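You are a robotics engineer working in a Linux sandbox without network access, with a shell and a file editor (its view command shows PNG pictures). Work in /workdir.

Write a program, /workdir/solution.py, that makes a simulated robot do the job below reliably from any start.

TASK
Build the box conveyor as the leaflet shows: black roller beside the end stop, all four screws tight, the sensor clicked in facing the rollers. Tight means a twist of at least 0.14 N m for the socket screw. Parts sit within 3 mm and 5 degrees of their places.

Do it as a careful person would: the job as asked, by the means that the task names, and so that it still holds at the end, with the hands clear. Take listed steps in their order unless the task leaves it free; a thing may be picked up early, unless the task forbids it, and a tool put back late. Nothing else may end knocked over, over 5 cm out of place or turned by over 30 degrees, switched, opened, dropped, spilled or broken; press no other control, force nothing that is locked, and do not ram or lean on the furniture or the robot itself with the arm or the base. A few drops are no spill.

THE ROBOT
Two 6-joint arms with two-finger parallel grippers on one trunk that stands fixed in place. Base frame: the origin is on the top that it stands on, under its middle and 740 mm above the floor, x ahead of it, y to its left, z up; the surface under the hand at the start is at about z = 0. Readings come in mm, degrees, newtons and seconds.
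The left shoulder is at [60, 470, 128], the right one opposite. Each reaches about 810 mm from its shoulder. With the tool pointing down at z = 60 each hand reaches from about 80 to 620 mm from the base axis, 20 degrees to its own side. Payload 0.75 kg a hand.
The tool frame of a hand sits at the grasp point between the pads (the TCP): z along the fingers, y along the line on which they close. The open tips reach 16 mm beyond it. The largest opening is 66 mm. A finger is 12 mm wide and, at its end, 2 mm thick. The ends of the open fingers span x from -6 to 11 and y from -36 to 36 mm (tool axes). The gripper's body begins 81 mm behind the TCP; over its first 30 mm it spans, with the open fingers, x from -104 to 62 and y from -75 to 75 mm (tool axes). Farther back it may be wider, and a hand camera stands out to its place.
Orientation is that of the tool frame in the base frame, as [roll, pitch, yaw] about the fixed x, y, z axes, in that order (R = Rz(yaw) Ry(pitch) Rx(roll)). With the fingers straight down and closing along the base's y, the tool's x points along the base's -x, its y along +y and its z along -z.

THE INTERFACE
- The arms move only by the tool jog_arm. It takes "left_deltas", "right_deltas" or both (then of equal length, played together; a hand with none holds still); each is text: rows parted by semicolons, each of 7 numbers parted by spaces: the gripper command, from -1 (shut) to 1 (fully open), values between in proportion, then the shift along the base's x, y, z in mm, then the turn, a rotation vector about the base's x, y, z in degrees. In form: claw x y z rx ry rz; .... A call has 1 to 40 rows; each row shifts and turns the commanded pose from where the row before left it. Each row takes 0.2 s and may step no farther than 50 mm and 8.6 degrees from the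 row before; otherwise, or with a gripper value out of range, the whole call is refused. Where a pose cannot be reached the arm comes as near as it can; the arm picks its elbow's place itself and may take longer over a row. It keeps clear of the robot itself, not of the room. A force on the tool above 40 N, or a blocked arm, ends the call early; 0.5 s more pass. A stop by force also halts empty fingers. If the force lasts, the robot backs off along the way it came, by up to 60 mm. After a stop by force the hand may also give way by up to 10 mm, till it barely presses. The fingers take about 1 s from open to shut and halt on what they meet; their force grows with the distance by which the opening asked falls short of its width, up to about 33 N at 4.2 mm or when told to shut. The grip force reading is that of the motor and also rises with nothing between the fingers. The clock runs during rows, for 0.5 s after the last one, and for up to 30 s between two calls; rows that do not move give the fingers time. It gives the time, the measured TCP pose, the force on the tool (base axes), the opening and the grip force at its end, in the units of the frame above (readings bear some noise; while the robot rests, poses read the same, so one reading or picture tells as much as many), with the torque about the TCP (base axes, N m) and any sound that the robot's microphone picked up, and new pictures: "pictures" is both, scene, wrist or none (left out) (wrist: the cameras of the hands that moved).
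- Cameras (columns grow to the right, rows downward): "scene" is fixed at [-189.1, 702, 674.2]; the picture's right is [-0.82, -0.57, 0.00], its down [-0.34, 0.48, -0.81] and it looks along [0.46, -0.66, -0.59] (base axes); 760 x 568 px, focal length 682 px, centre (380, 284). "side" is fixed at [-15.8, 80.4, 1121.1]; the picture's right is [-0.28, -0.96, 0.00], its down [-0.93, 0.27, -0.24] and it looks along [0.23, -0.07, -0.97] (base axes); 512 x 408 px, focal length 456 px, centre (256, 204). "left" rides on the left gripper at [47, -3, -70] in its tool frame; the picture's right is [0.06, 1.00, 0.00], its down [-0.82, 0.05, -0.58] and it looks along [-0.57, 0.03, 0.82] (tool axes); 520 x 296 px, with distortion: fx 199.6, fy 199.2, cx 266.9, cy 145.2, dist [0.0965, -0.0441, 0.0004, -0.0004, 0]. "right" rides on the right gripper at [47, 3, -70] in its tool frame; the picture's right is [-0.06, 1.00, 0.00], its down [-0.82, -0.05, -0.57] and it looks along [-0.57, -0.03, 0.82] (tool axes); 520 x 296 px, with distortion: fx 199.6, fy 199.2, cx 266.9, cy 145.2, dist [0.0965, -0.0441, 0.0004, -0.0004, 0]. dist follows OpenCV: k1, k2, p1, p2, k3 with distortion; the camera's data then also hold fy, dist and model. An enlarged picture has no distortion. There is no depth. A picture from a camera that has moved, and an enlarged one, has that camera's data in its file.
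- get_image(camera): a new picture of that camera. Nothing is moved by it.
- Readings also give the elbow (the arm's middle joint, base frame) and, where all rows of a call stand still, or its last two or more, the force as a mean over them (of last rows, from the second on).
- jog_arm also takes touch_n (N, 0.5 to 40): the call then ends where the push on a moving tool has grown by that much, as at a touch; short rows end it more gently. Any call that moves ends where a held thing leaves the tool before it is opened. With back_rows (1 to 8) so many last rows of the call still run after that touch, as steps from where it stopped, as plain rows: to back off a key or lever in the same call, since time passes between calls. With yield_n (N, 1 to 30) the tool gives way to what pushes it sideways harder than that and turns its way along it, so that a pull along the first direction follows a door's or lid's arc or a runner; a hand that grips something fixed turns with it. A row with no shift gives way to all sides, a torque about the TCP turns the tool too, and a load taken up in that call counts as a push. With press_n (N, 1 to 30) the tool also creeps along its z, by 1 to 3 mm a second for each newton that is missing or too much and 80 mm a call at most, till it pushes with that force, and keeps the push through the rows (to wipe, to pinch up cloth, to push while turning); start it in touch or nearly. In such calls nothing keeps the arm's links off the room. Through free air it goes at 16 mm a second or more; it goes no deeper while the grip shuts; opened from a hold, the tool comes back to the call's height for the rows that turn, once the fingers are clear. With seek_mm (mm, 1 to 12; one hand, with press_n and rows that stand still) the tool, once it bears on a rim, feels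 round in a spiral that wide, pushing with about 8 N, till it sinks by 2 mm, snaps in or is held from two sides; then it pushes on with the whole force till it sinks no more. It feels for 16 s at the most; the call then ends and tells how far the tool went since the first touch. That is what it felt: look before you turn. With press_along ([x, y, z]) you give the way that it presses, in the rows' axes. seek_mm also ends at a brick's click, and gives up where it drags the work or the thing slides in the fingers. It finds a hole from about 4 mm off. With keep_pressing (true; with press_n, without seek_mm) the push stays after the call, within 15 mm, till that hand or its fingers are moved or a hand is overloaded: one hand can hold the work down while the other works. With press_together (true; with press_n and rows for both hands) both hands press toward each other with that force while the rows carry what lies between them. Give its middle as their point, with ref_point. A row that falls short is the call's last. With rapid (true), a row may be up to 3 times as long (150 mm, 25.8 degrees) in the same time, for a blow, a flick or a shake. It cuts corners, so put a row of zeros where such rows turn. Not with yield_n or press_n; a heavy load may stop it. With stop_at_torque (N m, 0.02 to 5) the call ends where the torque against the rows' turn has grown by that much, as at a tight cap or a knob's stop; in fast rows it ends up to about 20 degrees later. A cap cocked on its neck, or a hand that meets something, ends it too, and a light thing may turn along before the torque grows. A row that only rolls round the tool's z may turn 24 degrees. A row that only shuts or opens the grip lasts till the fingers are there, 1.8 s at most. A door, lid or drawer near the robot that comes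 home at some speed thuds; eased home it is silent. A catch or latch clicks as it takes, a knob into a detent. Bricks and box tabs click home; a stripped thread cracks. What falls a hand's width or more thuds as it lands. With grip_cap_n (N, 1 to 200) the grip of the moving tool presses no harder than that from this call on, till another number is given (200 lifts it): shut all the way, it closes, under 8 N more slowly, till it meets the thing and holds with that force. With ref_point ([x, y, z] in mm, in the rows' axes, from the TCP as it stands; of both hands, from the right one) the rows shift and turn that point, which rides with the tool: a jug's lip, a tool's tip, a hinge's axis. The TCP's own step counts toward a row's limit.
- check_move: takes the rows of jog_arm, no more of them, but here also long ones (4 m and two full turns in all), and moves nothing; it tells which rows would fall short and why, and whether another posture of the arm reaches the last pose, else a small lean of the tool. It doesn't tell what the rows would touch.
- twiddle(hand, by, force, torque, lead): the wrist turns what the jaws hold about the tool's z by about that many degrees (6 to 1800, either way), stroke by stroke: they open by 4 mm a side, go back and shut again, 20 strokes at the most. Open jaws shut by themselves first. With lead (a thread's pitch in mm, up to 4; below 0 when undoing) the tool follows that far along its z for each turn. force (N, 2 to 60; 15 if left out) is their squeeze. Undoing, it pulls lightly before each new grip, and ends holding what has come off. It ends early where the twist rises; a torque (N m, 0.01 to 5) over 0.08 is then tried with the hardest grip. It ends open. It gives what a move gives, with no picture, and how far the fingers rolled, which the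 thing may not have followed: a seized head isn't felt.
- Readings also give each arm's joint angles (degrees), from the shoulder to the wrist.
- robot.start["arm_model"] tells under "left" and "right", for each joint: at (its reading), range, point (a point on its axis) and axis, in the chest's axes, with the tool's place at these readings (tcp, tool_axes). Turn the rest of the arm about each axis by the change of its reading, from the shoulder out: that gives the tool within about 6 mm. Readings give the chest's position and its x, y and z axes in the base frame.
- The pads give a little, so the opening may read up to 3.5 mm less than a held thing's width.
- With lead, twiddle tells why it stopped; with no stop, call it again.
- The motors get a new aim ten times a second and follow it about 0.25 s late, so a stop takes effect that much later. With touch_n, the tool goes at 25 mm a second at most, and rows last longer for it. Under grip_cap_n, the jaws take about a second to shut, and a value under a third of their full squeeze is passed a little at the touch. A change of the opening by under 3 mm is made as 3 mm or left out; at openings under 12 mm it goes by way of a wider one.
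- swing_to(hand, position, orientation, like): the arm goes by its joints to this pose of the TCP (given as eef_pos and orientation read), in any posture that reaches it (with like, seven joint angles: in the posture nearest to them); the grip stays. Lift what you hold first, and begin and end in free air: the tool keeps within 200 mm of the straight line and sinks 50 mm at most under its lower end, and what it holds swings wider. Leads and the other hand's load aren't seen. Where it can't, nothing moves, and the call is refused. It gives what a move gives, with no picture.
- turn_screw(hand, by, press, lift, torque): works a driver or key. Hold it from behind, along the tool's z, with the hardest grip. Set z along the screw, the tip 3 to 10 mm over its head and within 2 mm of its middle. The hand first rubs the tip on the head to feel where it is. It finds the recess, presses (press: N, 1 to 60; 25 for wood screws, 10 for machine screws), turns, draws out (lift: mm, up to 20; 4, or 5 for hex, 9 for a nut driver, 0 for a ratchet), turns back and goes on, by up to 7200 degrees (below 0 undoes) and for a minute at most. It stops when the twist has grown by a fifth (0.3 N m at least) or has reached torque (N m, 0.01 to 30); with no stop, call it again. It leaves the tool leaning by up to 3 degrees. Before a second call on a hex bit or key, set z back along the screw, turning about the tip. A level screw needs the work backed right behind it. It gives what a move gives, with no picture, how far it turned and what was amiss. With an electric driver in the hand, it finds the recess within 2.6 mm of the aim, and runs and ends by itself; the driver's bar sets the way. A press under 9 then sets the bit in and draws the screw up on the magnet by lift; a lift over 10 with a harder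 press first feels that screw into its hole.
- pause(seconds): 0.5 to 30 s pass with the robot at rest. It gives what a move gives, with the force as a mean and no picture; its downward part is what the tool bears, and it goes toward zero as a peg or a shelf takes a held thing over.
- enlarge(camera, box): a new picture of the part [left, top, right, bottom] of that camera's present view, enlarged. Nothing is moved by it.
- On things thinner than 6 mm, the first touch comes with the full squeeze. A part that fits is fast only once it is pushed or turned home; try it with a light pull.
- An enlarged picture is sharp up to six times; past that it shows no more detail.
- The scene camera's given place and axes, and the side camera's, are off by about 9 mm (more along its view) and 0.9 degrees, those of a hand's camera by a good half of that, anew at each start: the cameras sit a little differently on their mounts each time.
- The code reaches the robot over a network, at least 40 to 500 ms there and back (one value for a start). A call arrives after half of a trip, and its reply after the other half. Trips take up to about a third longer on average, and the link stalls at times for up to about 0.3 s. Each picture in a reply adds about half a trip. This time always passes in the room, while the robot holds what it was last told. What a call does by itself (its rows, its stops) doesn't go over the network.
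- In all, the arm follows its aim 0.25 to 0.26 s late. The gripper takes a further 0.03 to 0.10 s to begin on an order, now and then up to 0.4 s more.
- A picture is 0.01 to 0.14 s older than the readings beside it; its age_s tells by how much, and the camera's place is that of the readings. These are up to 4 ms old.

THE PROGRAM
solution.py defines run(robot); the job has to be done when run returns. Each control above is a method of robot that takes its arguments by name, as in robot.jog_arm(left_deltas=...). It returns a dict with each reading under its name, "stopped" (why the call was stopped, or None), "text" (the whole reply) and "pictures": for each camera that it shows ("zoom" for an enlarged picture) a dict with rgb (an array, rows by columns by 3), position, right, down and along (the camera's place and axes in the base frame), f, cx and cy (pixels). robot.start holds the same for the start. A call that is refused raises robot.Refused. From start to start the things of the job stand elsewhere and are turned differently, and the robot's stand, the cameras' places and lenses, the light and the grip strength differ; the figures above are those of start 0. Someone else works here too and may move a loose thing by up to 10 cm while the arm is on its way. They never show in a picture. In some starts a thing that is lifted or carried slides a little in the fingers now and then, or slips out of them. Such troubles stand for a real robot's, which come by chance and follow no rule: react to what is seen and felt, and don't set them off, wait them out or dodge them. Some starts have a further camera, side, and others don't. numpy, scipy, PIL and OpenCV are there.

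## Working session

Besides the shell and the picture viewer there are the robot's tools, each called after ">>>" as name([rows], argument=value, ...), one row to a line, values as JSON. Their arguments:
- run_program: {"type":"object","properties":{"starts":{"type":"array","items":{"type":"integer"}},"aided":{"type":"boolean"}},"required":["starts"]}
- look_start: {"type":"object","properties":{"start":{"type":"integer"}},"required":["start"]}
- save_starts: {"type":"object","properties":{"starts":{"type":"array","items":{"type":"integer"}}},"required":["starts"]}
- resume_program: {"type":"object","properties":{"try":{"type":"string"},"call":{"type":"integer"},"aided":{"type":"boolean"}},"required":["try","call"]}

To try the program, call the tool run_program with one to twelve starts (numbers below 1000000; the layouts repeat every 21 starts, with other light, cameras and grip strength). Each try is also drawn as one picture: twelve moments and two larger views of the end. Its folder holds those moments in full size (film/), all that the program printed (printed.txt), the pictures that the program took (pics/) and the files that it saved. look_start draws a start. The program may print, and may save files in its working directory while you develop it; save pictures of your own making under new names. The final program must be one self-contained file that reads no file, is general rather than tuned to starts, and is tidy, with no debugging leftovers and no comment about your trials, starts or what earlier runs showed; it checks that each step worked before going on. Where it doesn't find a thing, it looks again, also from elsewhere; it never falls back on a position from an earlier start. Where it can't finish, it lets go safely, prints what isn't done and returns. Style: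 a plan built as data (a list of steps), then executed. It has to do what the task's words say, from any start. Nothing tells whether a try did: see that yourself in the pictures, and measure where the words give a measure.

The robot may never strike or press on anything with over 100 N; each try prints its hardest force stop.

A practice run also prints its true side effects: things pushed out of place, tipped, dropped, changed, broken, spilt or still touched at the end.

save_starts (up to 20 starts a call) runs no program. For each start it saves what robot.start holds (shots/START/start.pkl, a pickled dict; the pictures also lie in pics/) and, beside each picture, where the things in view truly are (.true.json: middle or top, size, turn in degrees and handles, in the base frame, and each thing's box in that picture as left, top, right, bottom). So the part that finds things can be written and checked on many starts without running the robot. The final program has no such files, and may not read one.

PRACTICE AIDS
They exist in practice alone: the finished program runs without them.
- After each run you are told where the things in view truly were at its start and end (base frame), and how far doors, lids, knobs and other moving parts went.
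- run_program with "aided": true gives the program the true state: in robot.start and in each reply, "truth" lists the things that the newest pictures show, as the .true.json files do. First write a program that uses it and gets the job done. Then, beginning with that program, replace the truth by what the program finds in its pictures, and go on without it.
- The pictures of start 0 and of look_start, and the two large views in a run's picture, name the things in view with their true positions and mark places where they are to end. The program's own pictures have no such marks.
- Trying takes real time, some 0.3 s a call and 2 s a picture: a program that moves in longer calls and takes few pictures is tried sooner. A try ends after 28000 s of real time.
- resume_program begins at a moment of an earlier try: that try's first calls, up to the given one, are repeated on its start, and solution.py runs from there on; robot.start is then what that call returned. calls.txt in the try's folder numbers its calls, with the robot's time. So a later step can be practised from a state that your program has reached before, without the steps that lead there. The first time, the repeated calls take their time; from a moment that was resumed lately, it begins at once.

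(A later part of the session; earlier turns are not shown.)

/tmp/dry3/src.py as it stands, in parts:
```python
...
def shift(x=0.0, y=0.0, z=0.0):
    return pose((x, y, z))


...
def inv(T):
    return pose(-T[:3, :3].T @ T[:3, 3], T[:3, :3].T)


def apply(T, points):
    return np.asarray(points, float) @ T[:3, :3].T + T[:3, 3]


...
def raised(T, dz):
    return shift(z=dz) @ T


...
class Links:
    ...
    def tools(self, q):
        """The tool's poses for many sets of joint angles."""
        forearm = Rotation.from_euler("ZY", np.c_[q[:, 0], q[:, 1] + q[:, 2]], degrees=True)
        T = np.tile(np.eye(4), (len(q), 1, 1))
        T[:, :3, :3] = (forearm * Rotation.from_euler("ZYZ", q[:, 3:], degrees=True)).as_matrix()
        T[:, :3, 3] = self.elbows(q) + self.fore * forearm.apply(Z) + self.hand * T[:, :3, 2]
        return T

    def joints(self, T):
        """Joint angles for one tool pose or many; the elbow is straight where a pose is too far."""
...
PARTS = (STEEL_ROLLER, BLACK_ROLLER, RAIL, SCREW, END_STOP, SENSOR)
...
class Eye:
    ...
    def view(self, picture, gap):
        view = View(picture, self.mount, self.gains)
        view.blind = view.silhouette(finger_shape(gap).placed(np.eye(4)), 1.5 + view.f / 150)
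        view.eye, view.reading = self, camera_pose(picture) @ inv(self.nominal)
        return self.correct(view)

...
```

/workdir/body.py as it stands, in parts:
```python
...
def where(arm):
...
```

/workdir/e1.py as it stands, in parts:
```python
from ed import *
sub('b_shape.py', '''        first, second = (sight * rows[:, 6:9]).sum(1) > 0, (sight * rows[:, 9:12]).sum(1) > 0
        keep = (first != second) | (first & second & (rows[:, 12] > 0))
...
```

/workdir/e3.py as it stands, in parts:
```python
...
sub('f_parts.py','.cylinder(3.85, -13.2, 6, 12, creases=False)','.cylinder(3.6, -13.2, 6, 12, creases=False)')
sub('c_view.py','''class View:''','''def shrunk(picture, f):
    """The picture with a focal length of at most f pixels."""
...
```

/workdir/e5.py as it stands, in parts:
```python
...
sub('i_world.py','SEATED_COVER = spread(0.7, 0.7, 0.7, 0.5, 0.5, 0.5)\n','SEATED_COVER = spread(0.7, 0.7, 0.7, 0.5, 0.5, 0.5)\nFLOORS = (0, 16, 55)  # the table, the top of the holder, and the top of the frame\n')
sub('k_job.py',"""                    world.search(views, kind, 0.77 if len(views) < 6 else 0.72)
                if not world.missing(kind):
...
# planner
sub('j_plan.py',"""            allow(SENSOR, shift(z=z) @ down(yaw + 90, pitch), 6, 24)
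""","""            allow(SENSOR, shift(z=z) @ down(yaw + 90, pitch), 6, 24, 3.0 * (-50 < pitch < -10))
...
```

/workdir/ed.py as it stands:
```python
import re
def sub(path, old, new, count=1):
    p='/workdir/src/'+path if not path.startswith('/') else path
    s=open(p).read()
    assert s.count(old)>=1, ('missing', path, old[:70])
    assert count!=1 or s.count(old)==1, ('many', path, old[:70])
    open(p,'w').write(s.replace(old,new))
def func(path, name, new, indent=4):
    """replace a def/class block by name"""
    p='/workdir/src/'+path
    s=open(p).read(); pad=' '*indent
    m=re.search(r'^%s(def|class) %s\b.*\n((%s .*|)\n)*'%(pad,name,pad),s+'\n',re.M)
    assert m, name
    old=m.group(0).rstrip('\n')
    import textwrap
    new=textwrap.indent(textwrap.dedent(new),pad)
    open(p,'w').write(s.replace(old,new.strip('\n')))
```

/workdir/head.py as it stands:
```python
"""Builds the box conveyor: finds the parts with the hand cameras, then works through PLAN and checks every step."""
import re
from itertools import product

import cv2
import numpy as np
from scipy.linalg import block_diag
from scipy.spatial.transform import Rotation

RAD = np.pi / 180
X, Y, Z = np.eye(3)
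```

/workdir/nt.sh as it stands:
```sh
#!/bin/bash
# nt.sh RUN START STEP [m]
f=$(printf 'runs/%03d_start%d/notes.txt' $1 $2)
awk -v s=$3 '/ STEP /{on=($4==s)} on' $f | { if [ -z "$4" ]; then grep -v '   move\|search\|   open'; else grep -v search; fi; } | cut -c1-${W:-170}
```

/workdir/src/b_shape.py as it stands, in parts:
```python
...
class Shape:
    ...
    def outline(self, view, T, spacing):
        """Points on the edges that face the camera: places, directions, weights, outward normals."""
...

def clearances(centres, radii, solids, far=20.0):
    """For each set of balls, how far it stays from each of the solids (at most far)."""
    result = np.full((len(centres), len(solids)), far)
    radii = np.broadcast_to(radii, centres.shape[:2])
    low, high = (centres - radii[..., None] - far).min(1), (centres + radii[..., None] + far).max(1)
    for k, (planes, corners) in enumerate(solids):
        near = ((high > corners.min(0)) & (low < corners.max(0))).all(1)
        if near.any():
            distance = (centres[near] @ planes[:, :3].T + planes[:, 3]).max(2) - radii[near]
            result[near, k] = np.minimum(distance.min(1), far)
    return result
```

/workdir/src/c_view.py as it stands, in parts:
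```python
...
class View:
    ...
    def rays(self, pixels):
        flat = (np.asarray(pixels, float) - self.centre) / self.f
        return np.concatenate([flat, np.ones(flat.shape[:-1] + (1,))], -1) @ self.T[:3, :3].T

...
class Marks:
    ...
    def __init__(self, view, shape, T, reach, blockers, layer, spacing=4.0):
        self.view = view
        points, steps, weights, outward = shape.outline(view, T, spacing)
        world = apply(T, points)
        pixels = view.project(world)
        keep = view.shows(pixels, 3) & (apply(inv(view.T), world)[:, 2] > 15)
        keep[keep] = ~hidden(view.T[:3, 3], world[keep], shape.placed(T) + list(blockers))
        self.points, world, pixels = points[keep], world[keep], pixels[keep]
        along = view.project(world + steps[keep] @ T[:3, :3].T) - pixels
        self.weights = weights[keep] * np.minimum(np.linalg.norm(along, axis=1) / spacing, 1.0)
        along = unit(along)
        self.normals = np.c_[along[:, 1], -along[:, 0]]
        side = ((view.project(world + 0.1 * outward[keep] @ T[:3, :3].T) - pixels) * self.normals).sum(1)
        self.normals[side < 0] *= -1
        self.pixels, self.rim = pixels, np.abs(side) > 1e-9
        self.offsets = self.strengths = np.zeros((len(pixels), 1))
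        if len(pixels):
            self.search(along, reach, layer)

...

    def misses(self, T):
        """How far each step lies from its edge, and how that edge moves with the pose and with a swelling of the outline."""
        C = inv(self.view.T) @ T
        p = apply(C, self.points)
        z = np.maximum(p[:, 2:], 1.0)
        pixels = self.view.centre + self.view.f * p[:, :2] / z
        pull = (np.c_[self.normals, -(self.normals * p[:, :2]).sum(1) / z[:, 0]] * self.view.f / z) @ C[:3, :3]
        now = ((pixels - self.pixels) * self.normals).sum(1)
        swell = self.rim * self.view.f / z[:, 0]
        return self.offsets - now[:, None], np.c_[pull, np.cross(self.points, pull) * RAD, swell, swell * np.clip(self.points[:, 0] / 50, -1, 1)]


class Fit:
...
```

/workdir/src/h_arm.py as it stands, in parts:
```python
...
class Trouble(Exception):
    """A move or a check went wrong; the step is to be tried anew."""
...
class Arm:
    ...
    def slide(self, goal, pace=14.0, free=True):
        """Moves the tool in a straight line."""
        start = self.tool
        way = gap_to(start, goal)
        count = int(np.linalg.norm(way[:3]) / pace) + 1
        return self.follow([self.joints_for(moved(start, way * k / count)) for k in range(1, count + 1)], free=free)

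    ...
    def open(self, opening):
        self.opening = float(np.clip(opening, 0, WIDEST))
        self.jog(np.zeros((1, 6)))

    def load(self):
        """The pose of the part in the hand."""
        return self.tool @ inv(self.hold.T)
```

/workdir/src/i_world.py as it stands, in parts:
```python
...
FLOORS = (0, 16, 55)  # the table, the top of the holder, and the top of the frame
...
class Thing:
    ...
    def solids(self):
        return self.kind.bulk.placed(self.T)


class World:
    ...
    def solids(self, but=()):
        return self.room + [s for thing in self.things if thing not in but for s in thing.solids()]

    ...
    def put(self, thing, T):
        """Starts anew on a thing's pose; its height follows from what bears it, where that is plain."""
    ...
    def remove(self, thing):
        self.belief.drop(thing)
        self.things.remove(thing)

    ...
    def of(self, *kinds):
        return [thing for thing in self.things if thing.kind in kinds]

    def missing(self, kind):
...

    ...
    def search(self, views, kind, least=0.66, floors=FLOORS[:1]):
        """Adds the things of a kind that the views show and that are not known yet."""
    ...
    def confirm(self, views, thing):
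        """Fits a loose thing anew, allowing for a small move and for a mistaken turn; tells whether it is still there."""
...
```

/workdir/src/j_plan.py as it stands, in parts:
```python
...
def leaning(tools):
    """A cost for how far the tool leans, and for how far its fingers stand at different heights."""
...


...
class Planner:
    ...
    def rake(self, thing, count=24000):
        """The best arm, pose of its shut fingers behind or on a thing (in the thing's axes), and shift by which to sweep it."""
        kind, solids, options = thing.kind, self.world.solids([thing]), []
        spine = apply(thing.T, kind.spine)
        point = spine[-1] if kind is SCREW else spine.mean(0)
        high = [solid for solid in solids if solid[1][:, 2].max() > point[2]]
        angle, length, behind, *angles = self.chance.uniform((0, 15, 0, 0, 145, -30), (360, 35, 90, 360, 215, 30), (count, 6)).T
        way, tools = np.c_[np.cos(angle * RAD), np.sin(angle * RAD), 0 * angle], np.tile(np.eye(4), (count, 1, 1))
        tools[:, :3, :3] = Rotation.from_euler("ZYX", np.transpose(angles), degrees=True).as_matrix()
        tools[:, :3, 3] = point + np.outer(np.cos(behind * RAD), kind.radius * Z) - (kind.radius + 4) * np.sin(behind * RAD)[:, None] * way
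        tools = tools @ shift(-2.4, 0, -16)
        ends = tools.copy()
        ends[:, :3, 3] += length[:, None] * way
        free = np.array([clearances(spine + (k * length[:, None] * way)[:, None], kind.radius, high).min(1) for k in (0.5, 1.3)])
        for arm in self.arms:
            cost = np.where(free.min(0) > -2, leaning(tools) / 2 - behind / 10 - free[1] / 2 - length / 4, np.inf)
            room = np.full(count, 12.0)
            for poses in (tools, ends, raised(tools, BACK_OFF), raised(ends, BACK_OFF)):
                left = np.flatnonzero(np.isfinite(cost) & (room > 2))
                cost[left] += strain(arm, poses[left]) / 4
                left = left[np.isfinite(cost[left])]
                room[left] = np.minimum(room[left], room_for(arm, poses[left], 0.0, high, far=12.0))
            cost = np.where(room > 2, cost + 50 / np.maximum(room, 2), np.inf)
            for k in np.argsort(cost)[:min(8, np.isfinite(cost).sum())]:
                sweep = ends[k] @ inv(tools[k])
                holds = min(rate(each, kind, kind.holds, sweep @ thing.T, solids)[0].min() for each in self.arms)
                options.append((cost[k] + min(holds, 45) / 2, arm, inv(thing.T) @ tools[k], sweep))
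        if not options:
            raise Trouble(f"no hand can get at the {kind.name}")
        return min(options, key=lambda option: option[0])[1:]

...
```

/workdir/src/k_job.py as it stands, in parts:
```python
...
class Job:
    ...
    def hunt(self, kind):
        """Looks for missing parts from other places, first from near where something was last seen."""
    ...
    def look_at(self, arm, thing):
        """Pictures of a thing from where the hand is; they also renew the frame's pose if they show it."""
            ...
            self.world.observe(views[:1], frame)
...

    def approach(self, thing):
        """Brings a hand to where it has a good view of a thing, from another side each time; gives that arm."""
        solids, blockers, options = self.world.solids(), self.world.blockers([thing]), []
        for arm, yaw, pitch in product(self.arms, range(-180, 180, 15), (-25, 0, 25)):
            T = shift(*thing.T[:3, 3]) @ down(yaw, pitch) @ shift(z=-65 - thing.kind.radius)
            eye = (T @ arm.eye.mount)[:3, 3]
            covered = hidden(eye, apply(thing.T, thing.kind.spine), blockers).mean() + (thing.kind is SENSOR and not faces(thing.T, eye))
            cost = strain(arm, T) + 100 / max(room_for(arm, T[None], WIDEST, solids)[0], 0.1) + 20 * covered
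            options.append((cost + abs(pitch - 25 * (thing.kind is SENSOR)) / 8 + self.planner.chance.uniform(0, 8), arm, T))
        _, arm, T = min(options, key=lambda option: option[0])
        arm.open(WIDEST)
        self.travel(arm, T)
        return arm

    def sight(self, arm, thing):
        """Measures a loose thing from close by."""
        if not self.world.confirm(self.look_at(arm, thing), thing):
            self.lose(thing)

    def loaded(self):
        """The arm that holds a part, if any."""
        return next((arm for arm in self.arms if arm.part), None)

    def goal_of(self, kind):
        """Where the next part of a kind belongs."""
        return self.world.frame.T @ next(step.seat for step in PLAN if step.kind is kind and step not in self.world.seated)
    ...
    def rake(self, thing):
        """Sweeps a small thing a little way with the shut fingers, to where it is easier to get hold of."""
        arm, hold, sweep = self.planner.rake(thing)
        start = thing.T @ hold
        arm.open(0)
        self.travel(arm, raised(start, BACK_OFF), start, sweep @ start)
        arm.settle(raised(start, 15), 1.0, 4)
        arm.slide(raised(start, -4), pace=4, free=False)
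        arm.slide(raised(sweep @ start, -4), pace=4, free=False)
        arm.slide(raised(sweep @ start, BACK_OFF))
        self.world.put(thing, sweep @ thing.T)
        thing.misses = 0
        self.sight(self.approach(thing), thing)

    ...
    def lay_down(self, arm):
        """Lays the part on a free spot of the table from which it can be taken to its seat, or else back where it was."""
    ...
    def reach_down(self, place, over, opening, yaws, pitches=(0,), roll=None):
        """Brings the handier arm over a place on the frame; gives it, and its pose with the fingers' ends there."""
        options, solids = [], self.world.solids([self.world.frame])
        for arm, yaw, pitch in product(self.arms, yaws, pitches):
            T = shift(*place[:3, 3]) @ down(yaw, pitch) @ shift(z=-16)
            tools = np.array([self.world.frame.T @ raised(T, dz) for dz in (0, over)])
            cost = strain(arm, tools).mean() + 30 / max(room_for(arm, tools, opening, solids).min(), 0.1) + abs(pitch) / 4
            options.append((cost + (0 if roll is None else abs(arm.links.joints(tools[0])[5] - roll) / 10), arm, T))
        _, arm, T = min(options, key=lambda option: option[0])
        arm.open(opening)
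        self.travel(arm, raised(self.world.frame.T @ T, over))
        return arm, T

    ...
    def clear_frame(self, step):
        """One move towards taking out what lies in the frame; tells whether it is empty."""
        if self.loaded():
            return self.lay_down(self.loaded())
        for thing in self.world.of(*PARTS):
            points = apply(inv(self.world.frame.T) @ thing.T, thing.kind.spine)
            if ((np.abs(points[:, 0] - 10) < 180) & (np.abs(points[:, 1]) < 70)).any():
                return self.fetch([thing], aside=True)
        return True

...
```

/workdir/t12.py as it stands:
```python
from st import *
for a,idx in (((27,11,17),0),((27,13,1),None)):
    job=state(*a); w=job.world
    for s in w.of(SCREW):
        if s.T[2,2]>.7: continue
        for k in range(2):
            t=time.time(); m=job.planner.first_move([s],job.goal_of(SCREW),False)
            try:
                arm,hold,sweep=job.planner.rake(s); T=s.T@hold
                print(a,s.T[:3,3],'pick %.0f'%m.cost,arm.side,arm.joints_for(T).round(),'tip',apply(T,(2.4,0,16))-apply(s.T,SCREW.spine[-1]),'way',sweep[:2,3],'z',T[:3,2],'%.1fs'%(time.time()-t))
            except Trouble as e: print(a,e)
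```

>>> run_program(starts=[13,19,0,16], aided=true)

```text
start 13: the program ran to its end; ended at 364 s after 169 calls; force stops 0; side effects: none; picture: runs/030_start13/film.png
truly, at the start (base frame, mm): steel roller middle [472.0, 512.0, 14.0], turned -92.0 degrees; steel roller middle [282.0, 378.0, 22.0], turned -89.0 degrees; steel roller middle [283.0, 330.0, 22.0], turned -89.0 degrees; steel roller middle [283.0, 282.0, 22.0], turned -89.0 degrees; steel roller middle [468.0, 377.0, 22.0], turned -101.0 degrees; steel roller middle [459.0, 330.0, 22.0], turned -101.0 degrees; brake roller middle [451.0, 283.0, 22.0], turned -101.0 degrees; guide rail middle [434.0, 41.0, 19.0], turned -91.0 degrees; guide rail middle [494.0, 40.0, 19.0], turned -91.0 degrees; end stop middle [368.0, -201.0, 16.0], turned -71.0 degrees; socket screw middle [304.0, -136.0, 11.0], turned 34.0 degrees; socket screw middle [186.0, -126.0, 5.0], turned 119.0 degrees; socket screw middle [206.0, -317.0, 18.0], turned -95.0 degrees; socket screw middle [202.0, -355.0, 18.0], turned -95.0 degrees; box sensor middle [510.0, -283.0, 11.0], turned 168.0 degrees; roller rest middle [283.0, 354.0, 14.0], turned -89.0 degrees
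truly, at the end (base frame, mm): steel roller middle [472.0, 512.0, 14.0], turned -92.0 degrees; steel roller middle [282.0, 378.0, 22.0], turned -89.0 degrees; steel roller middle [283.0, 330.0, 22.0], turned -89.0 degrees; steel roller middle [283.0, 282.0, 22.0], turned -89.0 degrees; steel roller middle [468.0, 377.0, 22.0], turned -101.0 degrees; steel roller middle [459.0, 330.0, 22.0], turned -101.0 degrees; brake roller middle [451.0, 283.0, 22.0], turned -101.0 degrees; guide rail middle [434.0, 41.0, 19.0], turned -91.0 degrees; guide rail middle [494.0, 40.0, 19.0], turned -91.0 degrees; end stop middle [368.0, -201.0, 16.0], turned -71.0 degrees; socket screw middle [303.0, -133.0, 11.0], turned 60.0 degrees; socket screw middle [186.0, -126.0, 5.0], turned 119.0 degrees; socket screw middle [206.0, -317.0, 18.0], turned -95.0 degrees; socket screw middle [202.0, -355.0, 18.0], turned -95.0 degrees; box sensor middle [399.0, 10.0, 66.0], turned -90.0 degrees; hex driver middle [198.0, -397.0, 65.0], turned -95.0 degrees
95 102 134 26 4

start 19: the program ran to its end; ended at 334 s after 164 calls; force stops 1, the hardest at 40 N; side effects: none; picture: runs/030_start19/film.png
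truly, at the start (base frame, mm): steel roller middle [245.0, 513.0, 18.0], turned -44.0 degrees; steel roller middle [253.0, 430.0, 22.0], turned -90.0 degrees; steel roller middle [254.0, 382.0, 22.0], turned -90.0 degrees; steel roller middle [291.0, 229.0, 18.0], turned -163.0 degrees; steel roller middle [432.0, 423.0, 22.0], turned -78.0 degrees; steel roller middle [443.0, 376.0, 22.0], turned -78.0 degrees; brake roller middle [453.0, 329.0, 22.0], turned -78.0 degrees; guide rail middle [462.0, 74.0, 19.0], turned -90.0 degrees; guide rail middle [522.0, 74.0, 19.0], turned -90.0 degrees; end stop middle [304.0, -247.0, 16.0], turned -97.0 degrees; socket screw middle [264.0, -181.0, 5.0], turned -172.0 degrees; socket screw middle [137.0, -213.0, 18.0], turned -65.0 degrees; socket screw middle [153.0, -248.0, 18.0], turned -65.0 degrees; socket screw middle [170.0, -282.0, 18.0], turned -65.0 degrees; box sensor middle [395.0, -383.0, 11.0], turned 173.0 degrees; rail rest middle [492.0, 74.0, 6.0], turned -90.0 degrees
truly, at the end (base frame, mm): steel roller middle [245.0, 513.0, 18.0], turned -44.0 degrees; steel roller middle [253.0, 430.0, 22.0], turned -90.0 degrees; steel roller middle [254.0, 382.0, 22.0], turned -90.0 degrees; steel roller middle [120.0, 9.0, 14.0], turned 159.0 degrees; steel roller middle [432.0, 423.0, 22.0], turned -78.0 degrees; steel roller middle [443.0, 376.0, 22.0], turned -78.0 degrees; brake roller middle [453.0, 329.0, 22.0], turned -78.0 degrees; guide rail middle [462.0, 74.0, 19.0], turned -90.0 degrees; guide rail middle [522.0, 74.0, 19.0], turned -90.0 degrees; end stop middle [304.0, -247.0, 16.0], turned -97.0 degrees; socket screw middle [264.0, -181.0, 5.0], turned -172.0 degrees; socket screw middle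 [137.0, -213.0, 18.0], turned -65.0 degrees; socket screw middle [153.0, -248.0, 18.0], turned -65.0 degrees; socket screw middle [170.0, -282.0, 18.0], turned -65.0 degrees; box sensor middle [399.0, 10.0, 66.0], turned -90.0 degrees; hex driver middle [187.0, -320.0, 65.0], turned -65.0 degrees
99 61 145 23 4

start 0: the program ran to its end; ended at 363 s after 190 calls; force stops 0; side effects: none; picture: runs/030_start0/film.png
truly, at the start (base frame, mm): steel roller middle [296.0, 390.0, 14.0], turned 140.0 degrees; steel roller middle [126.0, 277.0, 22.0], turned -57.0 degrees; steel roller middle [152.0, 236.0, 22.0], turned -57.0 degrees; steel roller middle [178.0, 196.0, 22.0], turned -57.0 degrees; steel roller middle [430.0, 322.0, 18.0], turned -44.0 degrees; steel roller middle [426.0, 233.0, 22.0], turned -91.0 degrees; brake roller middle [426.0, 185.0, 22.0], turned -91.0 degrees; guide rail middle [253.0, -51.0, 13.0], turned -86.0 degrees; guide rail middle [423.0, -235.0, 17.0], turned 97.0 degrees; end stop middle [352.0, -367.0, 16.0], turned -165.0 degrees; socket screw middle [107.0, -245.0, 5.0], turned -143.0 degrees; socket screw middle [242.0, -274.0, 5.0], turned -145.0 degrees; socket screw middle [258.0, -453.0, 18.0], turned -94.0 degrees; socket screw middle [255.0, -491.0, 18.0], turned -94.0 degrees; box sensor middle [395.0, -466.0, 11.0], turned -73.0 degrees; rail rest middle [414.0, -91.0, 6.0], turned -93.0 degrees
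truly, at the end (base frame, mm): steel roller middle [296.0, 390.0, 14.0], turned 140.0 degrees; steel roller middle [126.0, 277.0, 22.0], turned -57.0 degrees; steel roller middle [152.0, 236.0, 22.0], turned -57.0 degrees; steel roller middle [178.0, 196.0, 22.0], turned -57.0 degrees; steel roller middle [430.0, 322.0, 18.0], turned -44.0 degrees; steel roller middle [426.0, 233.0, 22.0], turned -91.0 degrees; brake roller middle [426.0, 185.0, 22.0], turned -91.0 degrees; guide rail middle [91.0, -67.0, 7.0], turned -102.0 degrees; guide rail middle [423.0, -235.0, 17.0], turned 97.0 degrees; end stop middle [352.0, -367.0, 16.0], turned -165.0 degrees; socket screw middle [107.0, -245.0, 5.0], turned -143.0 degrees; socket screw middle [242.0, -274.0, 5.0], turned -145.0 degrees; socket screw middle [258.0, -453.0, 18.0], turned -94.0 degrees; socket screw middle [255.0, -491.0, 18.0], turned -94.0 degrees; box sensor middle [349.0, -90.0, 66.0], turned -90.0 degrees; hex driver middle [253.0, -533.0, 65.0], turned -94.0 degrees
95 60 183 19 4

start 16: the program ran to its end; ended at 338 s after 170 calls; force stops 0; side effects: none; picture: runs/030_start16/film.png
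truly, at the start (base frame, mm): steel roller middle [412.0, 469.0, 14.0], turned -55.0 degrees; steel roller middle [239.0, 319.0, 22.0], turned -81.0 degrees; steel roller middle [247.0, 272.0, 22.0], turned -81.0 degrees; steel roller middle [290.0, 172.0, 20.0], turned -178.0 degrees; steel roller middle [511.0, 354.0, 22.0], turned -104.0 degrees; steel roller middle [499.0, 308.0, 22.0], turned -104.0 degrees; brake roller middle [487.0, 261.0, 22.0], turned -104.0 degrees; guide rail middle [447.0, -71.0, 19.0], turned -96.0 degrees; guide rail middle [507.0, -78.0, 19.0], turned -96.0 degrees; end stop middle [353.0, -330.0, 16.0], turned -75.0 degrees; socket screw middle [219.0, -311.0, 18.0], turned -85.0 degrees; socket screw middle [276.0, -249.0, 5.0], turned -171.0 degrees; socket screw middle [225.0, -386.0, 18.0], turned -85.0 degrees; socket screw middle [228.0, -424.0, 18.0], turned -85.0 degrees; box sensor middle [453.0, -380.0, 11.0], turned -77.0 degrees; rail rest middle [477.0, -74.0, 6.0], turned -96.0 degrees
truly, at the end (base frame, mm): steel roller middle [412.0, 469.0, 14.0], turned -55.0 degrees; steel roller middle [239.0, 319.0, 22.0], turned -81.0 degrees; steel roller middle [247.0, 272.0, 22.0], turned -81.0 degrees; steel roller middle [126.0, 6.0, 14.0], turned 159.0 degrees; steel roller middle [511.0, 354.0, 22.0], turned -104.0 degrees; steel roller middle [499.0, 308.0, 22.0], turned -104.0 degrees; brake roller middle [487.0, 261.0, 22.0], turned -104.0 degrees; guide rail middle [447.0, -71.0, 19.0], turned -96.0 degrees; guide rail middle [507.0, -78.0, 19.0], turned -96.0 degrees; end stop middle [353.0, -330.0, 16.0], turned -75.0 degrees; socket screw middle [219.0, -311.0, 18.0], turned -85.0 degrees; socket screw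 middle [276.0, -249.0, 5.0], turned -171.0 degrees; socket screw middle [225.0, -386.0, 18.0], turned -85.0 degrees; socket screw middle [228.0, -424.0, 18.0], turned -85.0 degrees; box sensor middle [399.0, -40.0, 66.0], turned -90.0 degrees; hex driver middle [232.0, -466.0, 65.0], turned -85.0 degrees
95 61 154 22 4
```

```bash
cd /workdir; sed -n '2~3p' top.log | cut -c1-150; W=150 ./nt.sh 30 13 1 m; for s in 0 16 19 13; do grep '!!' runs/030_start$s/notes.txt | cut -c1-200; done
```

```text
python3.13:94.3:2.3 process_a+:0.0:0.4 kthreadd:0.0:0.0 pool_work+:0.0:0.0 kworker/R+:0.0:0.0 
python3.13:98.7:3.2 process_a+:0.0:0.5 kthreadd:0.0:0.0 pool_work+:0.0:0.0 kworker/R+:0.0:0.0 
python3.13:63.9:6.6 python3.13:44.2:4.8 python3.13:44.2:4.6 python3.13:39.3:6.6 process_a+:0.0:0.5 
python3.13:52.0:9.0 python3.13:47.3:8.9 python3.13:47.3:8.9 python3.13:47.3:8.8 python3.13:4.7:0.4 
python3.13:51.4:8.8 python3.13:51.4:9.0 python3.13:46.7:8.9 python3.13:42.0:8.9 python3.13:4.7:0.6 
python3.13:72.8:9.0 python3.13:38.8:9.1 python3.13:38.8:9.0 python3.13:38.8:9.0 process_a+:0.0:0.4 
python3.13:79.3:9.5 python3.13:59.4:9.3 python3.13:54.5:8.3 process_a+:5.0:0.4 kthreadd:0.0:0.0 
python3.13:97.5:8.2 process_a+:0.0:0.4 kthreadd:0.0:0.0 pool_work+:0.0:0.0 kworker/R+:0.0:0.0 
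python3.13:44.3:8.3 python3.13:44.3:8.5 python3.13:39.4:8.3 python3.13:4.9:8.2 process_a+:0.0:0.4 
python3.13:33.9:8.3 python3.13:4.2:0.6 kdamond.0:4.2:0.0 process_a+:0.0:0.4 kthreadd:0.0:0.0 
process_a+:0.0:0.5 kthreadd:0.0:0.0 pool_work+:0.0:0.0 kworker/R+:0.0:0.0 kworker/R+:0.0:0.0 
process_a+:0.0:0.5 kthreadd:0.0:0.0 pool_work+:0.0:0.0 kworker/R+:0.0:0.0 kworker/R+:0.0:0.0 
python3.13:99.3:8.3 process_a+:0.0:0.5 kthreadd:0.0:0.0 pool_work+:0.0:0.0 kworker/R+:0.0:0.0 
46 96s STEP 1 clear the frame
47 127s    open r 66.00 gap 66.0
48 135s    move r tool 273.9 -136.8 73.5 miss 1.5 1.5 -2.0 F 2 3 7 
50 135s   confirm True screw 301.7 -131.1 13.0 err -2.3 4.9 2.0 fits scr:0.85/125/1.0
51 139s    open r 66.00 gap 66.0
53 149s    move r tool 302.8 -131.6 84.1 miss 1.1 -0.5 -0.4 F 2 4 6 
55 149s   confirm True screw 302.1 -131.0 11.9 err -1.9 5.0 0.9 fits scr:0.83/125/1.0
55 149s  rake right 302.1 -131.0 11.9 way -16.0 31.0 truth [304.0, -136.0, 11.0, 81]
56 157s    open r 0 gap 0.0
58 167s    move r tool 298.3 -126.0 78.9 miss 0.1 -1.4 -0.7 F 2 5 6 
59 168s    move r tool 298.4 -126.0 48.3 miss 0.2 -1.4 -1.3 F 5 4 6 
60 170s    move r tool 298.1 -124.4 48.1 miss -0.1 0.1 -1.5 F -3 -4 -7 
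61 171s    move r tool 297.8 -124.8 49.4 miss -0.4 -0.2 -0.2 F -2 -3 -8 
62 173s    move r tool 298.3 -123.4 33.8 miss 0.2 1.1 3.2 F 7 10 12 
63 175s    move r tool 281.1 -94.4 30.6 miss -1.0 -0.8 0.0 F -13 -21 -0 
64 177s    move r tool 280.4 -94.6 77.2 miss -1.7 -0.9 -2.4 F -1 -4 -8 
65 180s    open r 66.00 gap 66.0
67 190s    move r tool 285.7 -99.9 83.9 miss -0.3 0.1 0.5 F 2 3 6 
69 190s   confirm False screw 286.1 -100.0 11.9 err -16.9 33.0 0.9 fits scr:0.73/56/1.0
69 190s !! clear the frame: the screw is not where it was
70 198s    move r tool 285.0 -100.0 129.0 miss -0.7 -0.1 0.1 F -0 -2 -10 
105 235s !! set the sensor: the sensor is not where it was
162 328s !! click in the sensor: the left arm was stopped: stopped in row 3 (left hand): the force on the tool passed its limit at 40 N (the readings are from after the stop); the commanded pose is no
69 190s !! clear the frame: the screw is not where it was
```

```bash
cd /workdir && grep -c '!!' runs/030_start*/notes.txt; W=190 ./nt.sh 30 19 20;  W=230 ./nt.sh 30 19 21 m;  W=190 ./nt.sh 30 0 20 
```

```text
runs/030_start0/notes.txt:0
runs/030_start13/notes.txt:1
runs/030_start16/notes.txt:0
runs/030_start19/notes.txt:2
70 161s STEP 20 set the sensor
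70 161s  plan right sensor 403.6 -380.6 12.5 cost 6 tilt 32 hold 11 0 18 -98 -98 45 open 39 spot 174 -69 20
75 177s   confirm True sensor 403.1 -380.0 12.6 err 8.1 3.0 1.6 fits sen:0.84/198/1.0
75 177s  plan right sensor 403.1 -380.0 12.6 cost 6 tilt 33 hold 7 0 14 -98 -98 45 open 39 spot 93 153 20
79 187s   confirm True sensor 403.0 -380.3 12.6 err 8.0 2.7 1.6 fits sen:0.81/214/1.0
82 192s   confirm True sensor 403.1 -380.3 12.6 err 8.1 2.7 1.6 fits sen:0.82/223/1.0
90 203s   measure True tool 402.5 -367.5 65.3 hold 7.0 -0.1 13.5 -98.0 -98.2 44.5 err 8.0 2.4 1.9 S 406.7 12.9 q 31 90 -28 84 -42 0.87/81 fra:0.00/0/1.0
93 212s   measure True tool 97.9 147.5 77.8 hold 7.5 -0.3 14.1 -99.9 -99.7 42.4 err 6.1 0.8 -1.1 S 406.7 12.9 q 54 55 51 57 -84 0.88/83 fra:0.00/0/1.0
100 220s   confirm True sensor 91.8 154.4 19.7 err 4.8 1.4 -0.3 fits sen:0.87/208/0.8
100 220s  plan left sensor 91.8 154.4 19.7 cost 2 tilt 20 hold 4 0 16 116 -116 -21 open 39 spot False
105 235s   confirm False sensor 91.8 154.3 19.7 err 73.8 -37.7 -0.3 fits sen:0.07/163/0.0
105 235s !! set the sensor: the sensor is not where it was
111 257s  plan left sensor 25.1 190.3 19.8 cost 3 tilt 20 hold 4 0 16 116 -116 -21 open 39 spot False
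115 266s   confirm True sensor 24.7 189.9 19.8 err 6.7 -2.1 -0.2 fits sen:0.86/332/1.0
115 266s  plan left sensor 24.7 189.9 19.8 cost 3 tilt 20 hold 4 0 16 116 -116 -21 open 39 spot False
119 272s   confirm True sensor 24.4 189.9 19.8 err 6.4 -2.1 -0.2 fits sen:0.86/337/1.0
122 276s   confirm True sensor 24.6 189.8 19.9 err 6.6 -2.2 -0.1 fits sen:0.86/353/0.9
132 292s   measure True seat 0.9 -3.1 28.6 ends 0.0 -0.1 -0.0 hold 5.8 0.8 14.1 117.0 -116.8 -19.0 err 7.7 2.7 0.5 S 406.7 12.6 q 51 42 17 78 -64 0.83/297 fra:0.83/498/1.0
135 295s   measure True seat 0.9 0.3 14.1 ends -0.1 0.1 -0.0 hold 4.3 0.1 13.7 116.8 -116.8 -19.7 err 8.0 2.7 -0.1 S 406.7 12.6 q 52 43 16 76 -64 0.86/301 fra:0.83/504/1.0
142 302s   measure True seat 0.6 1.1 -0.6 ends -0.0 0.1 -0.0 hold 3.8 -0.0 13.6 116.6 -116.5 -20.7 err 8.8 3.0 -0.8 S 406.7 12.6 q 52 46 17 73 -65 0.84/241 fra:0.84/523/1.0
147 306s    home 0.84 295 1.0 0.6 0.3 0.1 0.6 -0.1 -0.2 score 86 -20
147 306s STEP 21 click in the sensor
148 309s    open l 52 gap 51.8
149 311s    move l tool 402.1 11.7 122.1 miss -0.8 -0.9 -1.3 F -11 17 -3 
151 313s    move l tool 403.3 11.5 107.0 miss 0.4 -1.1 3.6 F 15 -24 4 
153 315s    move l tool 405.0 12.9 84.0 miss 0.2 0.2 -2.8 F 2 -4 6 
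154 316s    move l tool 405.6 12.9 87.8 miss 0.8 0.2 1.0 F 4 -6 -7 
155 317s    move l tool 401.3 12.5 85.7 miss -3.5 -0.1 -1.1 F 14 -23 0 
156 318s    move l tool 404.4 14.0 76.7 miss -0.4 1.3 -2.1 F 1 -2 5 
158 321s    open l 0 gap 23.0
159 323s    push 5 400.9 12.8 78.5 [] [399.0, 11.0, 67.0, 2]
160 325s    push 9 401.0 12.7 78.1 [] [399.0, 11.0, 67.0, 1]
162 328s    open l 52 gap 51.8
162 328s !! click in the sensor: the left arm was stopped: stopped in row 3 (left hand): the force on the tool passed its limit at 40 N (the readings are from after the stop); the commanded pose is now the measured one
163 330s    move l tool 402.9 14.9 116.9 miss -1.1 1.0 -4.0 F 1 -0 -8 
66 156s STEP 20 set the sensor
66 156s  plan right sensor 397.1 -463.2 12.5 cost 65 tilt 12 hold -9 -0 14 -84 84 -59 open 39 spot 114 -292 12
70 166s   confirm True sensor 396.0 -461.2 12.9 err 1.0 4.8 1.9 fits sen:0.88/168/1.0
70 166s  plan right sensor 396.0 -461.2 12.9 cost 62 tilt 2 hold -4 -0 11 -77 77 -64 open 39 spot 479 -423 12
74 175s   confirm True sensor 396.7 -461.5 12.9 err 1.7 4.5 1.9 fits sen:0.82/208/1.0
77 180s   confirm True sensor 396.8 -461.4 12.9 err 1.8 4.6 1.9 fits sen:0.80/220/1.0
83 190s   measure True tool 393.5 -463.5 68.4 hold -3.7 -0.4 9.4 -77.7 78.3 -63.2 err 1.6 5.5 2.2 S 350.5 -86.4 q 13 109 -3 56 -16 0.86/90 fra:0.00/0/1.0
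86 193s   measure True tool 475.3 -423.9 66.8 hold -3.2 -0.2 10.5 -76.2 76.8 -64.3 err 1.8 5.9 2.5 S 350.5 -86.4 q 27 90 -3 60 -24 0.83/91 fra:0.00/0/1.0
93 201s   confirm True sensor 480.5 -422.7 12.6 err 1.5 5.3 1.6 fits sen:0.79/215/1.0
93 201s  plan right sensor 480.5 -422.7 12.6 cost 7 tilt 33 hold 11 0 18 -98 -98 45 open 39 spot 138 -123 20
98 217s   confirm True sensor 480.0 -422.3 12.6 err 1.0 5.7 1.6 fits sen:0.82/219/1.0
101 222s   confirm True sensor 480.0 -422.5 12.7 err 1.0 5.5 1.7 fits sen:0.82/228/1.0
107 231s   measure True tool 465.5 -432.9 68.8 hold 10.1 0.2 16.1 -95.4 -95.3 47.2 err 0.6 5.5 1.9 S 350.5 -86.4 q 15 114 35 28 116 0.88/87 fra:0.00/0/1.0
112 248s   measure True tool 128.9 -303.6 66.7 hold 9.7 0.3 17.3 -97.7 -97.8 44.6 err 1.3 2.8 2.2 S 350.6 -86.1 q -5 135 -32 67 -47 0.88/90 fra:0.83/125/1.0
119 255s   confirm True sensor 147.1 -308.1 12.2 err 1.1 1.9 1.2 fits sen:0.83/219/1.0
119 255s  plan right sensor 147.1 -308.1 12.2 cost 8 tilt 42 hold 10 0 19 -104 -104 38 open 39 spot 134 -98 20
124 262s   confirm True sensor 147.3 -307.9 12.1 err 1.3 2.1 1.1 fits sen:0.82/217/1.0
127 266s   confirm True sensor 147.2 -308.1 12.1 err 1.2 1.9 1.1 fits sen:0.80/225/1.0
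133 274s   measure True tool 129.0 -302.5 62.7 hold 10.1 0.3 17.5 -104.5 -105.4 38.2 err 1.8 2.3 1.5 S 350.6 -86.0 q 5 134 -39 73 -34 0.86/100 fra:0.85/153/1.0
136 282s   measure True tool 130.6 -99.4 85.6 hold 10.4 -0.3 18.1 -105.7 -106.0 36.9 err -2.1 1.5 0.0 S 350.6 -86.0 q 16 112 -55 52 104 0.88/108 fra:0.82/263/1.0
143 289s   confirm True sensor 134.5 -97.5 19.7 err -1.5 2.5 -0.3 fits sen:0.87/216/1.0
143 289s  plan right sensor 134.5 -97.5 19.7 cost 0 tilt 1 hold 2 0 16 127 -127 -0 open 39 spot False
148 303s   confirm True sensor 134.6 -97.5 19.6 err -1.4 2.5 -0.4 fits sen:0.82/307/1.0
151 307s   confirm True sensor 134.2 -97.9 19.6 err -1.8 2.1 -0.4 fits sen:0.83/335/1.0
158 322s   measure True seat 1.3 2.8 30.7 ends -0.1 -0.0 -0.0 hold 1.4 -0.1 13.9 -127.7 126.8 0.7 err 1.4 3.8 0.7 S 350.6 -85.9 q 38 63 -5 79 53 0.83/281 fra:0.86/430/1.0
161 324s   measure True seat 0.4 0.3 12.4 ends 0.0 -0.1 -0.0 hold 0.9 0.0 14.8 -127.4 126.9 0.1 err 1.9 4.7 -0.6 S 350.6 -85.9 q 39 65 -5 76 53 0.83/278 fra:0.85/446/1.0
166 329s   measure True seat -0.3 -0.5 0.2 ends -0.2 0.5 -0.0 hold 1.5 -0.0 14.0 127.1 -126.1 -3.6 err 1.1 4.5 0.2 S 350.6 -85.9 q 40 66 -5 75 53 0.84/235 fra:0.84/424/1.0
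171 334s    home 0.80 283 1.0 -0.4 0.2 0.8 0.4 -0.1 0.3 score 70 33
175 339s    home 0.85 299 1.0 -0.5 -0.2 0.6 -0.7 -0.1 -0.1 score 90 -51
```

```bash
cd /workdir && sleep 5; cut -c1-130 p4.txt | grep -v '^$' | head -44
```

```text
421 69 56 49 31 146 44
         69228330 function calls (69211725 primitive calls) in 91.912 seconds
   Ordered by: cumulative time
   List reduced from 520 to 45 due to restriction <45>
   ncalls  tottime  percall  cumtime  percall filename:lineno(function)
        1    0.000    0.000   91.914   91.914 src.py:2053(run)
        7    0.000    0.000   91.874   13.125 src.py:1920(do)
       17    0.000    0.000   88.081    5.181 src.py:1768(seat)
      279    0.006    0.000   85.402    0.306 src.py:2015(g)
      252    0.007    0.000   75.374    0.299 src.py:2048(refine2)
      252    0.024    0.000   75.368    0.299 src.py:1058(refine)
     1463    0.424    0.000   73.376    0.050 src.py:399(__init__)
      403    0.007    0.000   61.262    0.152 src.py:1066(best)
        7    0.001    0.000   60.627    8.661 src.py:1733(insert)
       23    0.002    0.000   56.619    2.462 src.py:1637(measure)
       21    0.000    0.000   55.982    2.666 src.py:1743(measure)
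    10791    0.964    0.000   55.373    0.005 src.py:349(__init__)
30288/15716    0.016    0.000   47.033    0.003 {built-in method builtins.max}
       76    0.001    0.000   47.023    0.619 src.py:1645(<genexpr>)
    11294   17.052    0.002   39.296    0.003 src.py:189(hidden)
        9    0.000    0.000   25.889    2.877 src.py:1684(fetch)
        9    0.001    0.000   15.794    1.755 src.py:1656(pick)
       19    0.000    0.000   15.146    0.797 src.py:1618(sight)
       19    0.003    0.000   14.688    0.773 src.py:1282(confirm)
  5190447   14.153    0.000   14.153    0.000 {method 'reduce' of 'numpy.ufunc' objects}
    25496    2.119    0.000   13.180    0.001 src.py:415(equations)
      156    0.002    0.000   12.124    0.078 src.py:1063(rough)
        9    0.004    0.000   10.088    1.121 src.py:1441(first_move)
      618    0.316    0.001   10.084    0.016 src.py:1392(rate)
    10613    1.702    0.000    9.812    0.001 src.py:368(search)
     1674    0.763    0.000    9.554    0.006 src.py:1375(room_for)
    60094    2.173    0.000    9.096    0.000 src.py:384(misses)
     5060    2.991    0.001    7.657    0.002 src.py:211(clearances)
  1170245    0.494    0.000    7.531    0.000 {method 'mean' of 'numpy.ndarray' objects}
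       54    0.005    0.000    6.560    0.121 src.py:1174(observe)
  1520467    0.601    0.000    6.225    0.000 {method 'max' of 'numpy.ndarray' objects}
    21907    2.826    0.000    4.696    0.000 src.py:260(shows)
        1    0.004    0.004    3.947    3.947 src.py:1471(relay)
        1    0.001    0.001    3.737    3.737 src.py:1814(tighten)
```

```bash
cd /workdir && cp -r src src_bak_030 && python3 - <<'E'
from ed import *
func('b_shape.py','hidden','''
def bounds(solids):
    """The lowest and the highest corner of the box round each solid."""
    corners, firsts = np.concatenate([c for _, c in solids]), np.cumsum([0] + [len(c) for _, c in solids[:-1]])
    return np.minimum.reduceat(corners, firsts), np.maximum.reduceat(corners, firsts)


def hidden(eye, points, solids, slack=1.0):
    """Which of the points lie behind one of the solids, seen from the eye."""
    result = np.zeros(len(points), bool)
    if not (len(points) and solids):
        return result
    rays, (low, high) = points - eye, bounds(solids)
    length = np.linalg.norm(rays, axis=1)
    between = np.flatnonzero(((low < np.maximum(points.max(0), eye)) & (high > np.minimum(points.min(0), eye))).all(1))
    towards, radius = (low + high)[between] / 2 - eye, np.linalg.norm((high - low)[between], axis=1, keepdims=True) / 2
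    reach = towards @ rays.T / length
    passing = ((towards ** 2).sum(1, keepdims=True) - reach ** 2 < radius ** 2) & (reach - radius < length)
    for k in np.flatnonzero(passing.any(1)):
        planes, near = solids[between[k]][0], np.flatnonzero(passing[k] & ~result)
        rate = planes[:, :3] @ rays[near].T + 1e-9
        cross = -(planes[:, :3] @ eye + planes[:, 3] + 0.12)[:, None] / rate
        enter, leave = np.where(rate < 0, cross, 0.0).max(0), np.where(rate >= 0, cross, 1.0).min(0)
        result[near] = (enter < leave) & (enter < 1 - slack / length[near])
    return result
''',0)
func('b_shape.py','clearances','''
def clearances(centres, radii, solids, far=20.0):
    """For each set of balls, how far it stays from each of the solids (at most far)."""
    result = np.full((len(centres), len(solids)), far)
    if not result.size:
        return result
    centres, (low, high) = np.ascontiguousarray(np.moveaxis(centres, 2, 0)), bounds(solids)
    near = (((centres + radii).max(2).T[:, None] + far > low) & ((centres - radii).min(2).T[:, None] - far < high)).all(2)
    for k in np.flatnonzero(near.any(0)):
        planes, each = solids[k][0], centres[:, near[:, k]]
        distance = (planes[:, :3] @ each.reshape(3, -1) + planes[:, 3:]).max(0).reshape(each.shape[1:]) - radii
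        result[near[:, k], k] = np.minimum(distance.min(1), far)
    return result
''',0)
func('c_view.py','shows','''
def shows(self, pixels, margin=0, covered=None):
    (x, y), (width, height) = np.moveaxis(pixels, -1, 0), self.size - 1
    inside = (x >= margin) & (x <= width - margin) & (y >= margin) & (y <= height - margin)
    blind = self.blind if covered is None else self.blind | covered
    return inside & ~blind[(inside * y + 0.5).astype(int), (inside * x + 0.5).astype(int)]
''')
func('c_view.py','misses','''
def misses(self, T):
    """How far each step lies from its edge, and how that edge moves with the pose and with a swelling of the outline."""
    C = inv(self.view.T) @ T
    p = apply(C, self.points)
    scale = self.view.f / np.maximum(p[:, 2], 1.0)
    across = np.einsum("na,na->n", self.normals, p[:, :2]) * scale
    pull = self.normals @ C[:2, :3] * scale[:, None] - np.outer(across * scale / self.view.f, C[2, :3])
    torque = self.points[:, [1, 2, 0]] * pull[:, [2, 0, 1]] - self.points[:, [2, 0, 1]] * pull[:, [1, 2, 0]]
    now = across + np.einsum("na,na->n", self.view.centre - self.pixels, self.normals)
    return self.offsets - now[:, None], np.hstack([pull, torque * RAD, self.swells * scale[:, None]])
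''')
sub('c_view.py',"        self.offsets = self.strengths =","        self.swells = self.rim[:, None] * np.clip(self.points[:, :1] / 50 + (np.inf, 0), -1, 1)\n        self.offsets = self.strengths =")
E
cat > cmp.py <<'E'
# old against new numerics
import glob,pickle,time,numpy as np
def env(d):
    G={}; exec(open('/workdir/head.py').read(),G)
    for f in sorted(glob.glob('/workdir/%s/*.py'%d)): exec(compile(open(f).read(),f,'exec'),G)
    return G
F=pickle.load(open('f0.pkl','rb'))[::18]+pickle.load(open('f3.pkl','rb'))[:2]
out=[]
for d in ('src_bak_030','src'):
    G=env(d); t=time.time(); R=[]
    for o in F:
        vs=[]
        for v in o['views']:
            V=G['View'](dict(rgb=v['rgb'].astype(np.float32),f=v['f'],cx=v['centre'][0]+.5,cy=v['centre'][1]+.5),v['T']); V.blind=v['blind']; vs.append(V)
        f=G['refine'](G['SENSOR' if o['kind']=='sensor' else 'SCREW'],vs,o['guess'],o['cover'],o['blockers']); R.append(np.r_[f.T.ravel(),f.share])
    t1=time.time(); rng=np.random.default_rng(0); C=rng.uniform(-20,20,(500,200,3))+rng.uniform((100,-400,0),(500,400,100),(500,1,3))
    c=G['clearances'](C,rng.uniform(0,5,200),F[0]['blockers']); print(d,t1-t,time.time()-t1); out.append((np.array(R),c))
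print(abs(out[0][0]-out[1][0]).max(),abs(out[0][1]-out[1][1]).max())
E
python3 cmp.py
```

```text
src_bak_030 2.8335940837860107 0.035660743713378906
src 1.4404895305633545 0.007892608642578125
3.9257486150745535e-13 0.0
```

```bash
cd /workdir && python3 - <<'E'
from ed import *
func('k_job.py','lose','')
func('k_job.py','sight','''
def sight(self, arm, thing):
    """Measures a loose thing from close by; if it is not there, looks for it round about."""
    world, views = self.world, self.look_at(arm, thing)
    if not world.confirm(views, thing):
        world.refuted.append(thing.T[:3, 3])
        world.remove(thing)
        world.search(views, thing.kind, 0.74, FLOORS)
        self.last_seen, self.lost = thing.T[:3, 3], True
        raise Trouble(f"the {thing.kind.name} is not where it was")
''')
sub('k_job.py','''            return self.lay_down(self.loaded())
        for thing in self.world.of(*PARTS):''','''            return self.lay_down(self.loaded())
        for kind in [kind for kind in PARTS if self.lost and self.world.missing(kind)]:
            self.hunt(kind)
        for thing in self.world.of(*PARTS):''')
sub('k_job.py','''        arm.slide(raised(start, -4), pace=4, free=False)
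        arm.slide(raised(sweep @ start, -4), pace=4, free=False)
''','''        arm.slide(raised(start, -6), pace=4, free=False)
        arm.slide(raised(sweep @ start, -6), pace=4, free=False)
''')
sub('k_job.py','''        self.world.put(thing, sweep @ thing.T)
        thing.misses = 0
''','''        self.world.put(thing, shift(*sweep[:3, 3] / 2) @ thing.T)
        thing.misses = 1
''')
sub('j_plan.py','''        for arm in self.arms:
            cost = np.where(free.min(0) > -2, leaning(tools) / 2 - behind / 10 - free[1] / 2 - length / 4, np.inf)
            room = np.full(count, 12.0)
''','''        merit = behind / 3 + free[1] / 2 + length / 4 + 5 * np.abs((tools[:, :3, 0] * way).sum(1)) - leaning(tools) / 2
        for arm in self.arms:
            cost, room = np.where(free.min(0) > -2, -merit, np.inf), np.full(count, 12.0)
''')
sub('j_plan.py','np.isfinite(cost) & (room > 2))','np.isfinite(cost) & (room > 1))')
sub('j_plan.py','cost = np.where(room > 2, cost + 50 / np.maximum(room, 2), np.inf)','cost = np.where(room > 1, cost + 20 / np.maximum(room, 1), np.inf)')
sub('j_plan.py','(360, 35, 90, 360, 215, 30)','(360, 35, 85, 360, 215, 30)')
sub('k_job.py','''            options.append((cost + (0 if roll is None else abs(arm.links.joints(tools[0])[5] - roll) / 10), arm, T))
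''','''            cost += self.planner.failures[arm] * self.planner.chance.uniform(0, 4)
            options.append((cost + (0 if roll is None else abs(arm.links.joints(tools[0])[5] - roll) / 10), arm, T))
''')
sub('k_job.py','''        _, arm, T = min(options, key=lambda option: option[0])
        arm.open(opening)
''','''        _, arm, T = min(options, key=lambda option: option[0])
        self.planner.failures[arm] += 1
        arm.open(opening)
''')
E
python3 - <<'E'
import re
s=open('/workdir/src/k_job.py').read(); s=re.sub(r'\n\n\n+(    def )',r'\n\n\1',s); open('/workdir/src/k_job.py','w').write(s)
E
python3 t12.py; python3 su.py 0 3 4 5 9 10 12 13
```

```text
(27, 11, 17) [ 187.19 -560.6     5.93] pick inf right [-55.  -5. 142.  19.  53. -65.] tip [8.24 4.14 3.13] way [-27.34 -13.73] z [ 0.16  0.3  -0.94] 1.1s
(27, 11, 17) [ 187.19 -560.6     5.93] pick inf right [-58.  -9. 145.  22.  50. -57.] tip [9.18 3.78 2.15] way [-27.15 -11.17] z [ 0.23  0.24 -0.94] 1.3s
(27, 13, 1) [ 302.02 -130.58   12.62] pick inf right [ 61.  43.  74. -14.  82. -90.] tip [ 9.   -5.04  1.27] way [-21.63  12.11] z [ 0.07 -0.38 -0.92] 2.3s
(27, 13, 1) [ 302.02 -130.58   12.62] pick inf right [ 60.  43.  74. -10.  84.  60.] tip [-7.63 -7.    1.12] way [20.86 19.16] z [-0.   -0.38 -0.92] 2.2s
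(27, 13, 1) [ 183.24 -121.93    5.93] pick 12 right [  73.   21.  109.   -8.   45. -142.] tip [7.13 7.66 0.63] way [-22.53 -24.19] z [ 0.13  0.08 -0.99] 1.8s
(27, 13, 1) [ 183.24 -121.93    5.93] pick 12 right [ 71.  29.  97.  -2.  61. -27.] tip [-0.34 10.45  0.65] way [  1.15 -34.9 ] z [-0.   -0.09 -1.  ] 1.8s
-- 0 39.7s missing [] rai 2/0 rai 1/2 ste 1/0 ste 1/0 ste 1/3 ste 1/-0 ste 0/0 ste 2/0 bla 0/0 end 1/0 sen 1/2 scr 0/1 scr 1/-0 scr 1/1 scr 1/0 
-- 3 37.0s missing [] rai 0/1 rai 0/-2 ste 0/0 ste 0/-0 ste 1/0 ste 1/0 ste 0/1 ste 1/0 bla 0/-0 end 0/0 sen 1/1 scr 0/1 scr 0/-3 scr 1/1 scr 1/-3 
-- 4 39.2s missing [] rai 0/-1 rai 1/-1 ste 0/0 ste 0/0 ste 0/0 ste 1/0 ste 1/0 ste 2/-0 bla 1/0 end 1/0 sen 1/2 scr 1/-3 scr 1/1 scr 0/-1 scr 0/-1 
-- 5 35.9s missing [] rai 1/0 rai 1/0 ste 0/0 ste 1/0 ste 1/0 ste 1/0 ste 1/0 ste 2/-0 bla 0/0 end 0/0 sen 1/1 scr 1/-2 scr 0/1 scr 1/1 scr 1/-3 
-- 9 38.7s missing [] rai 1/0 rai 1/0 ste 1/0 ste 1/0 ste 0/0 ste 1/-0 ste 1/0 ste 2/0 bla 1/0 end 1/0 sen 1/2 scr 1/1 scr 0/1 scr 1/-2 scr 0/-1 
-- 10 35.8s missing [] rai 2/-1 rai 1/0 ste 0/0 ste 1/-0 ste 0/0 ste 0/0 ste 1/-0 ste 1/0 bla 0/-0 end 1/0 sen 0/2 scr 0/-2 scr 0/-1 scr 1/-2 scr 1/1 
-- 12 35.1s missing [] rai 1/0 rai 1/-1 ste 0/0 ste 0/0 ste 0/0 ste 1/0 ste 1/-0 ste 1/0 bla 1/0 end 1/0 sen 0/2 scr 1/-2 scr 0/-1 scr 1/-2 scr 0/1 
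-- 13 37.5s missing [] rai 0/-0 rai 1/-2 ste 1/0 ste 0/-0 ste 2/0 ste 1/0 ste 1/0 ste 2/0 bla 2/0 end 0/0 sen 0/1 scr 2/-3 scr 2/-3 scr 0/-1 scr 1/1 
```

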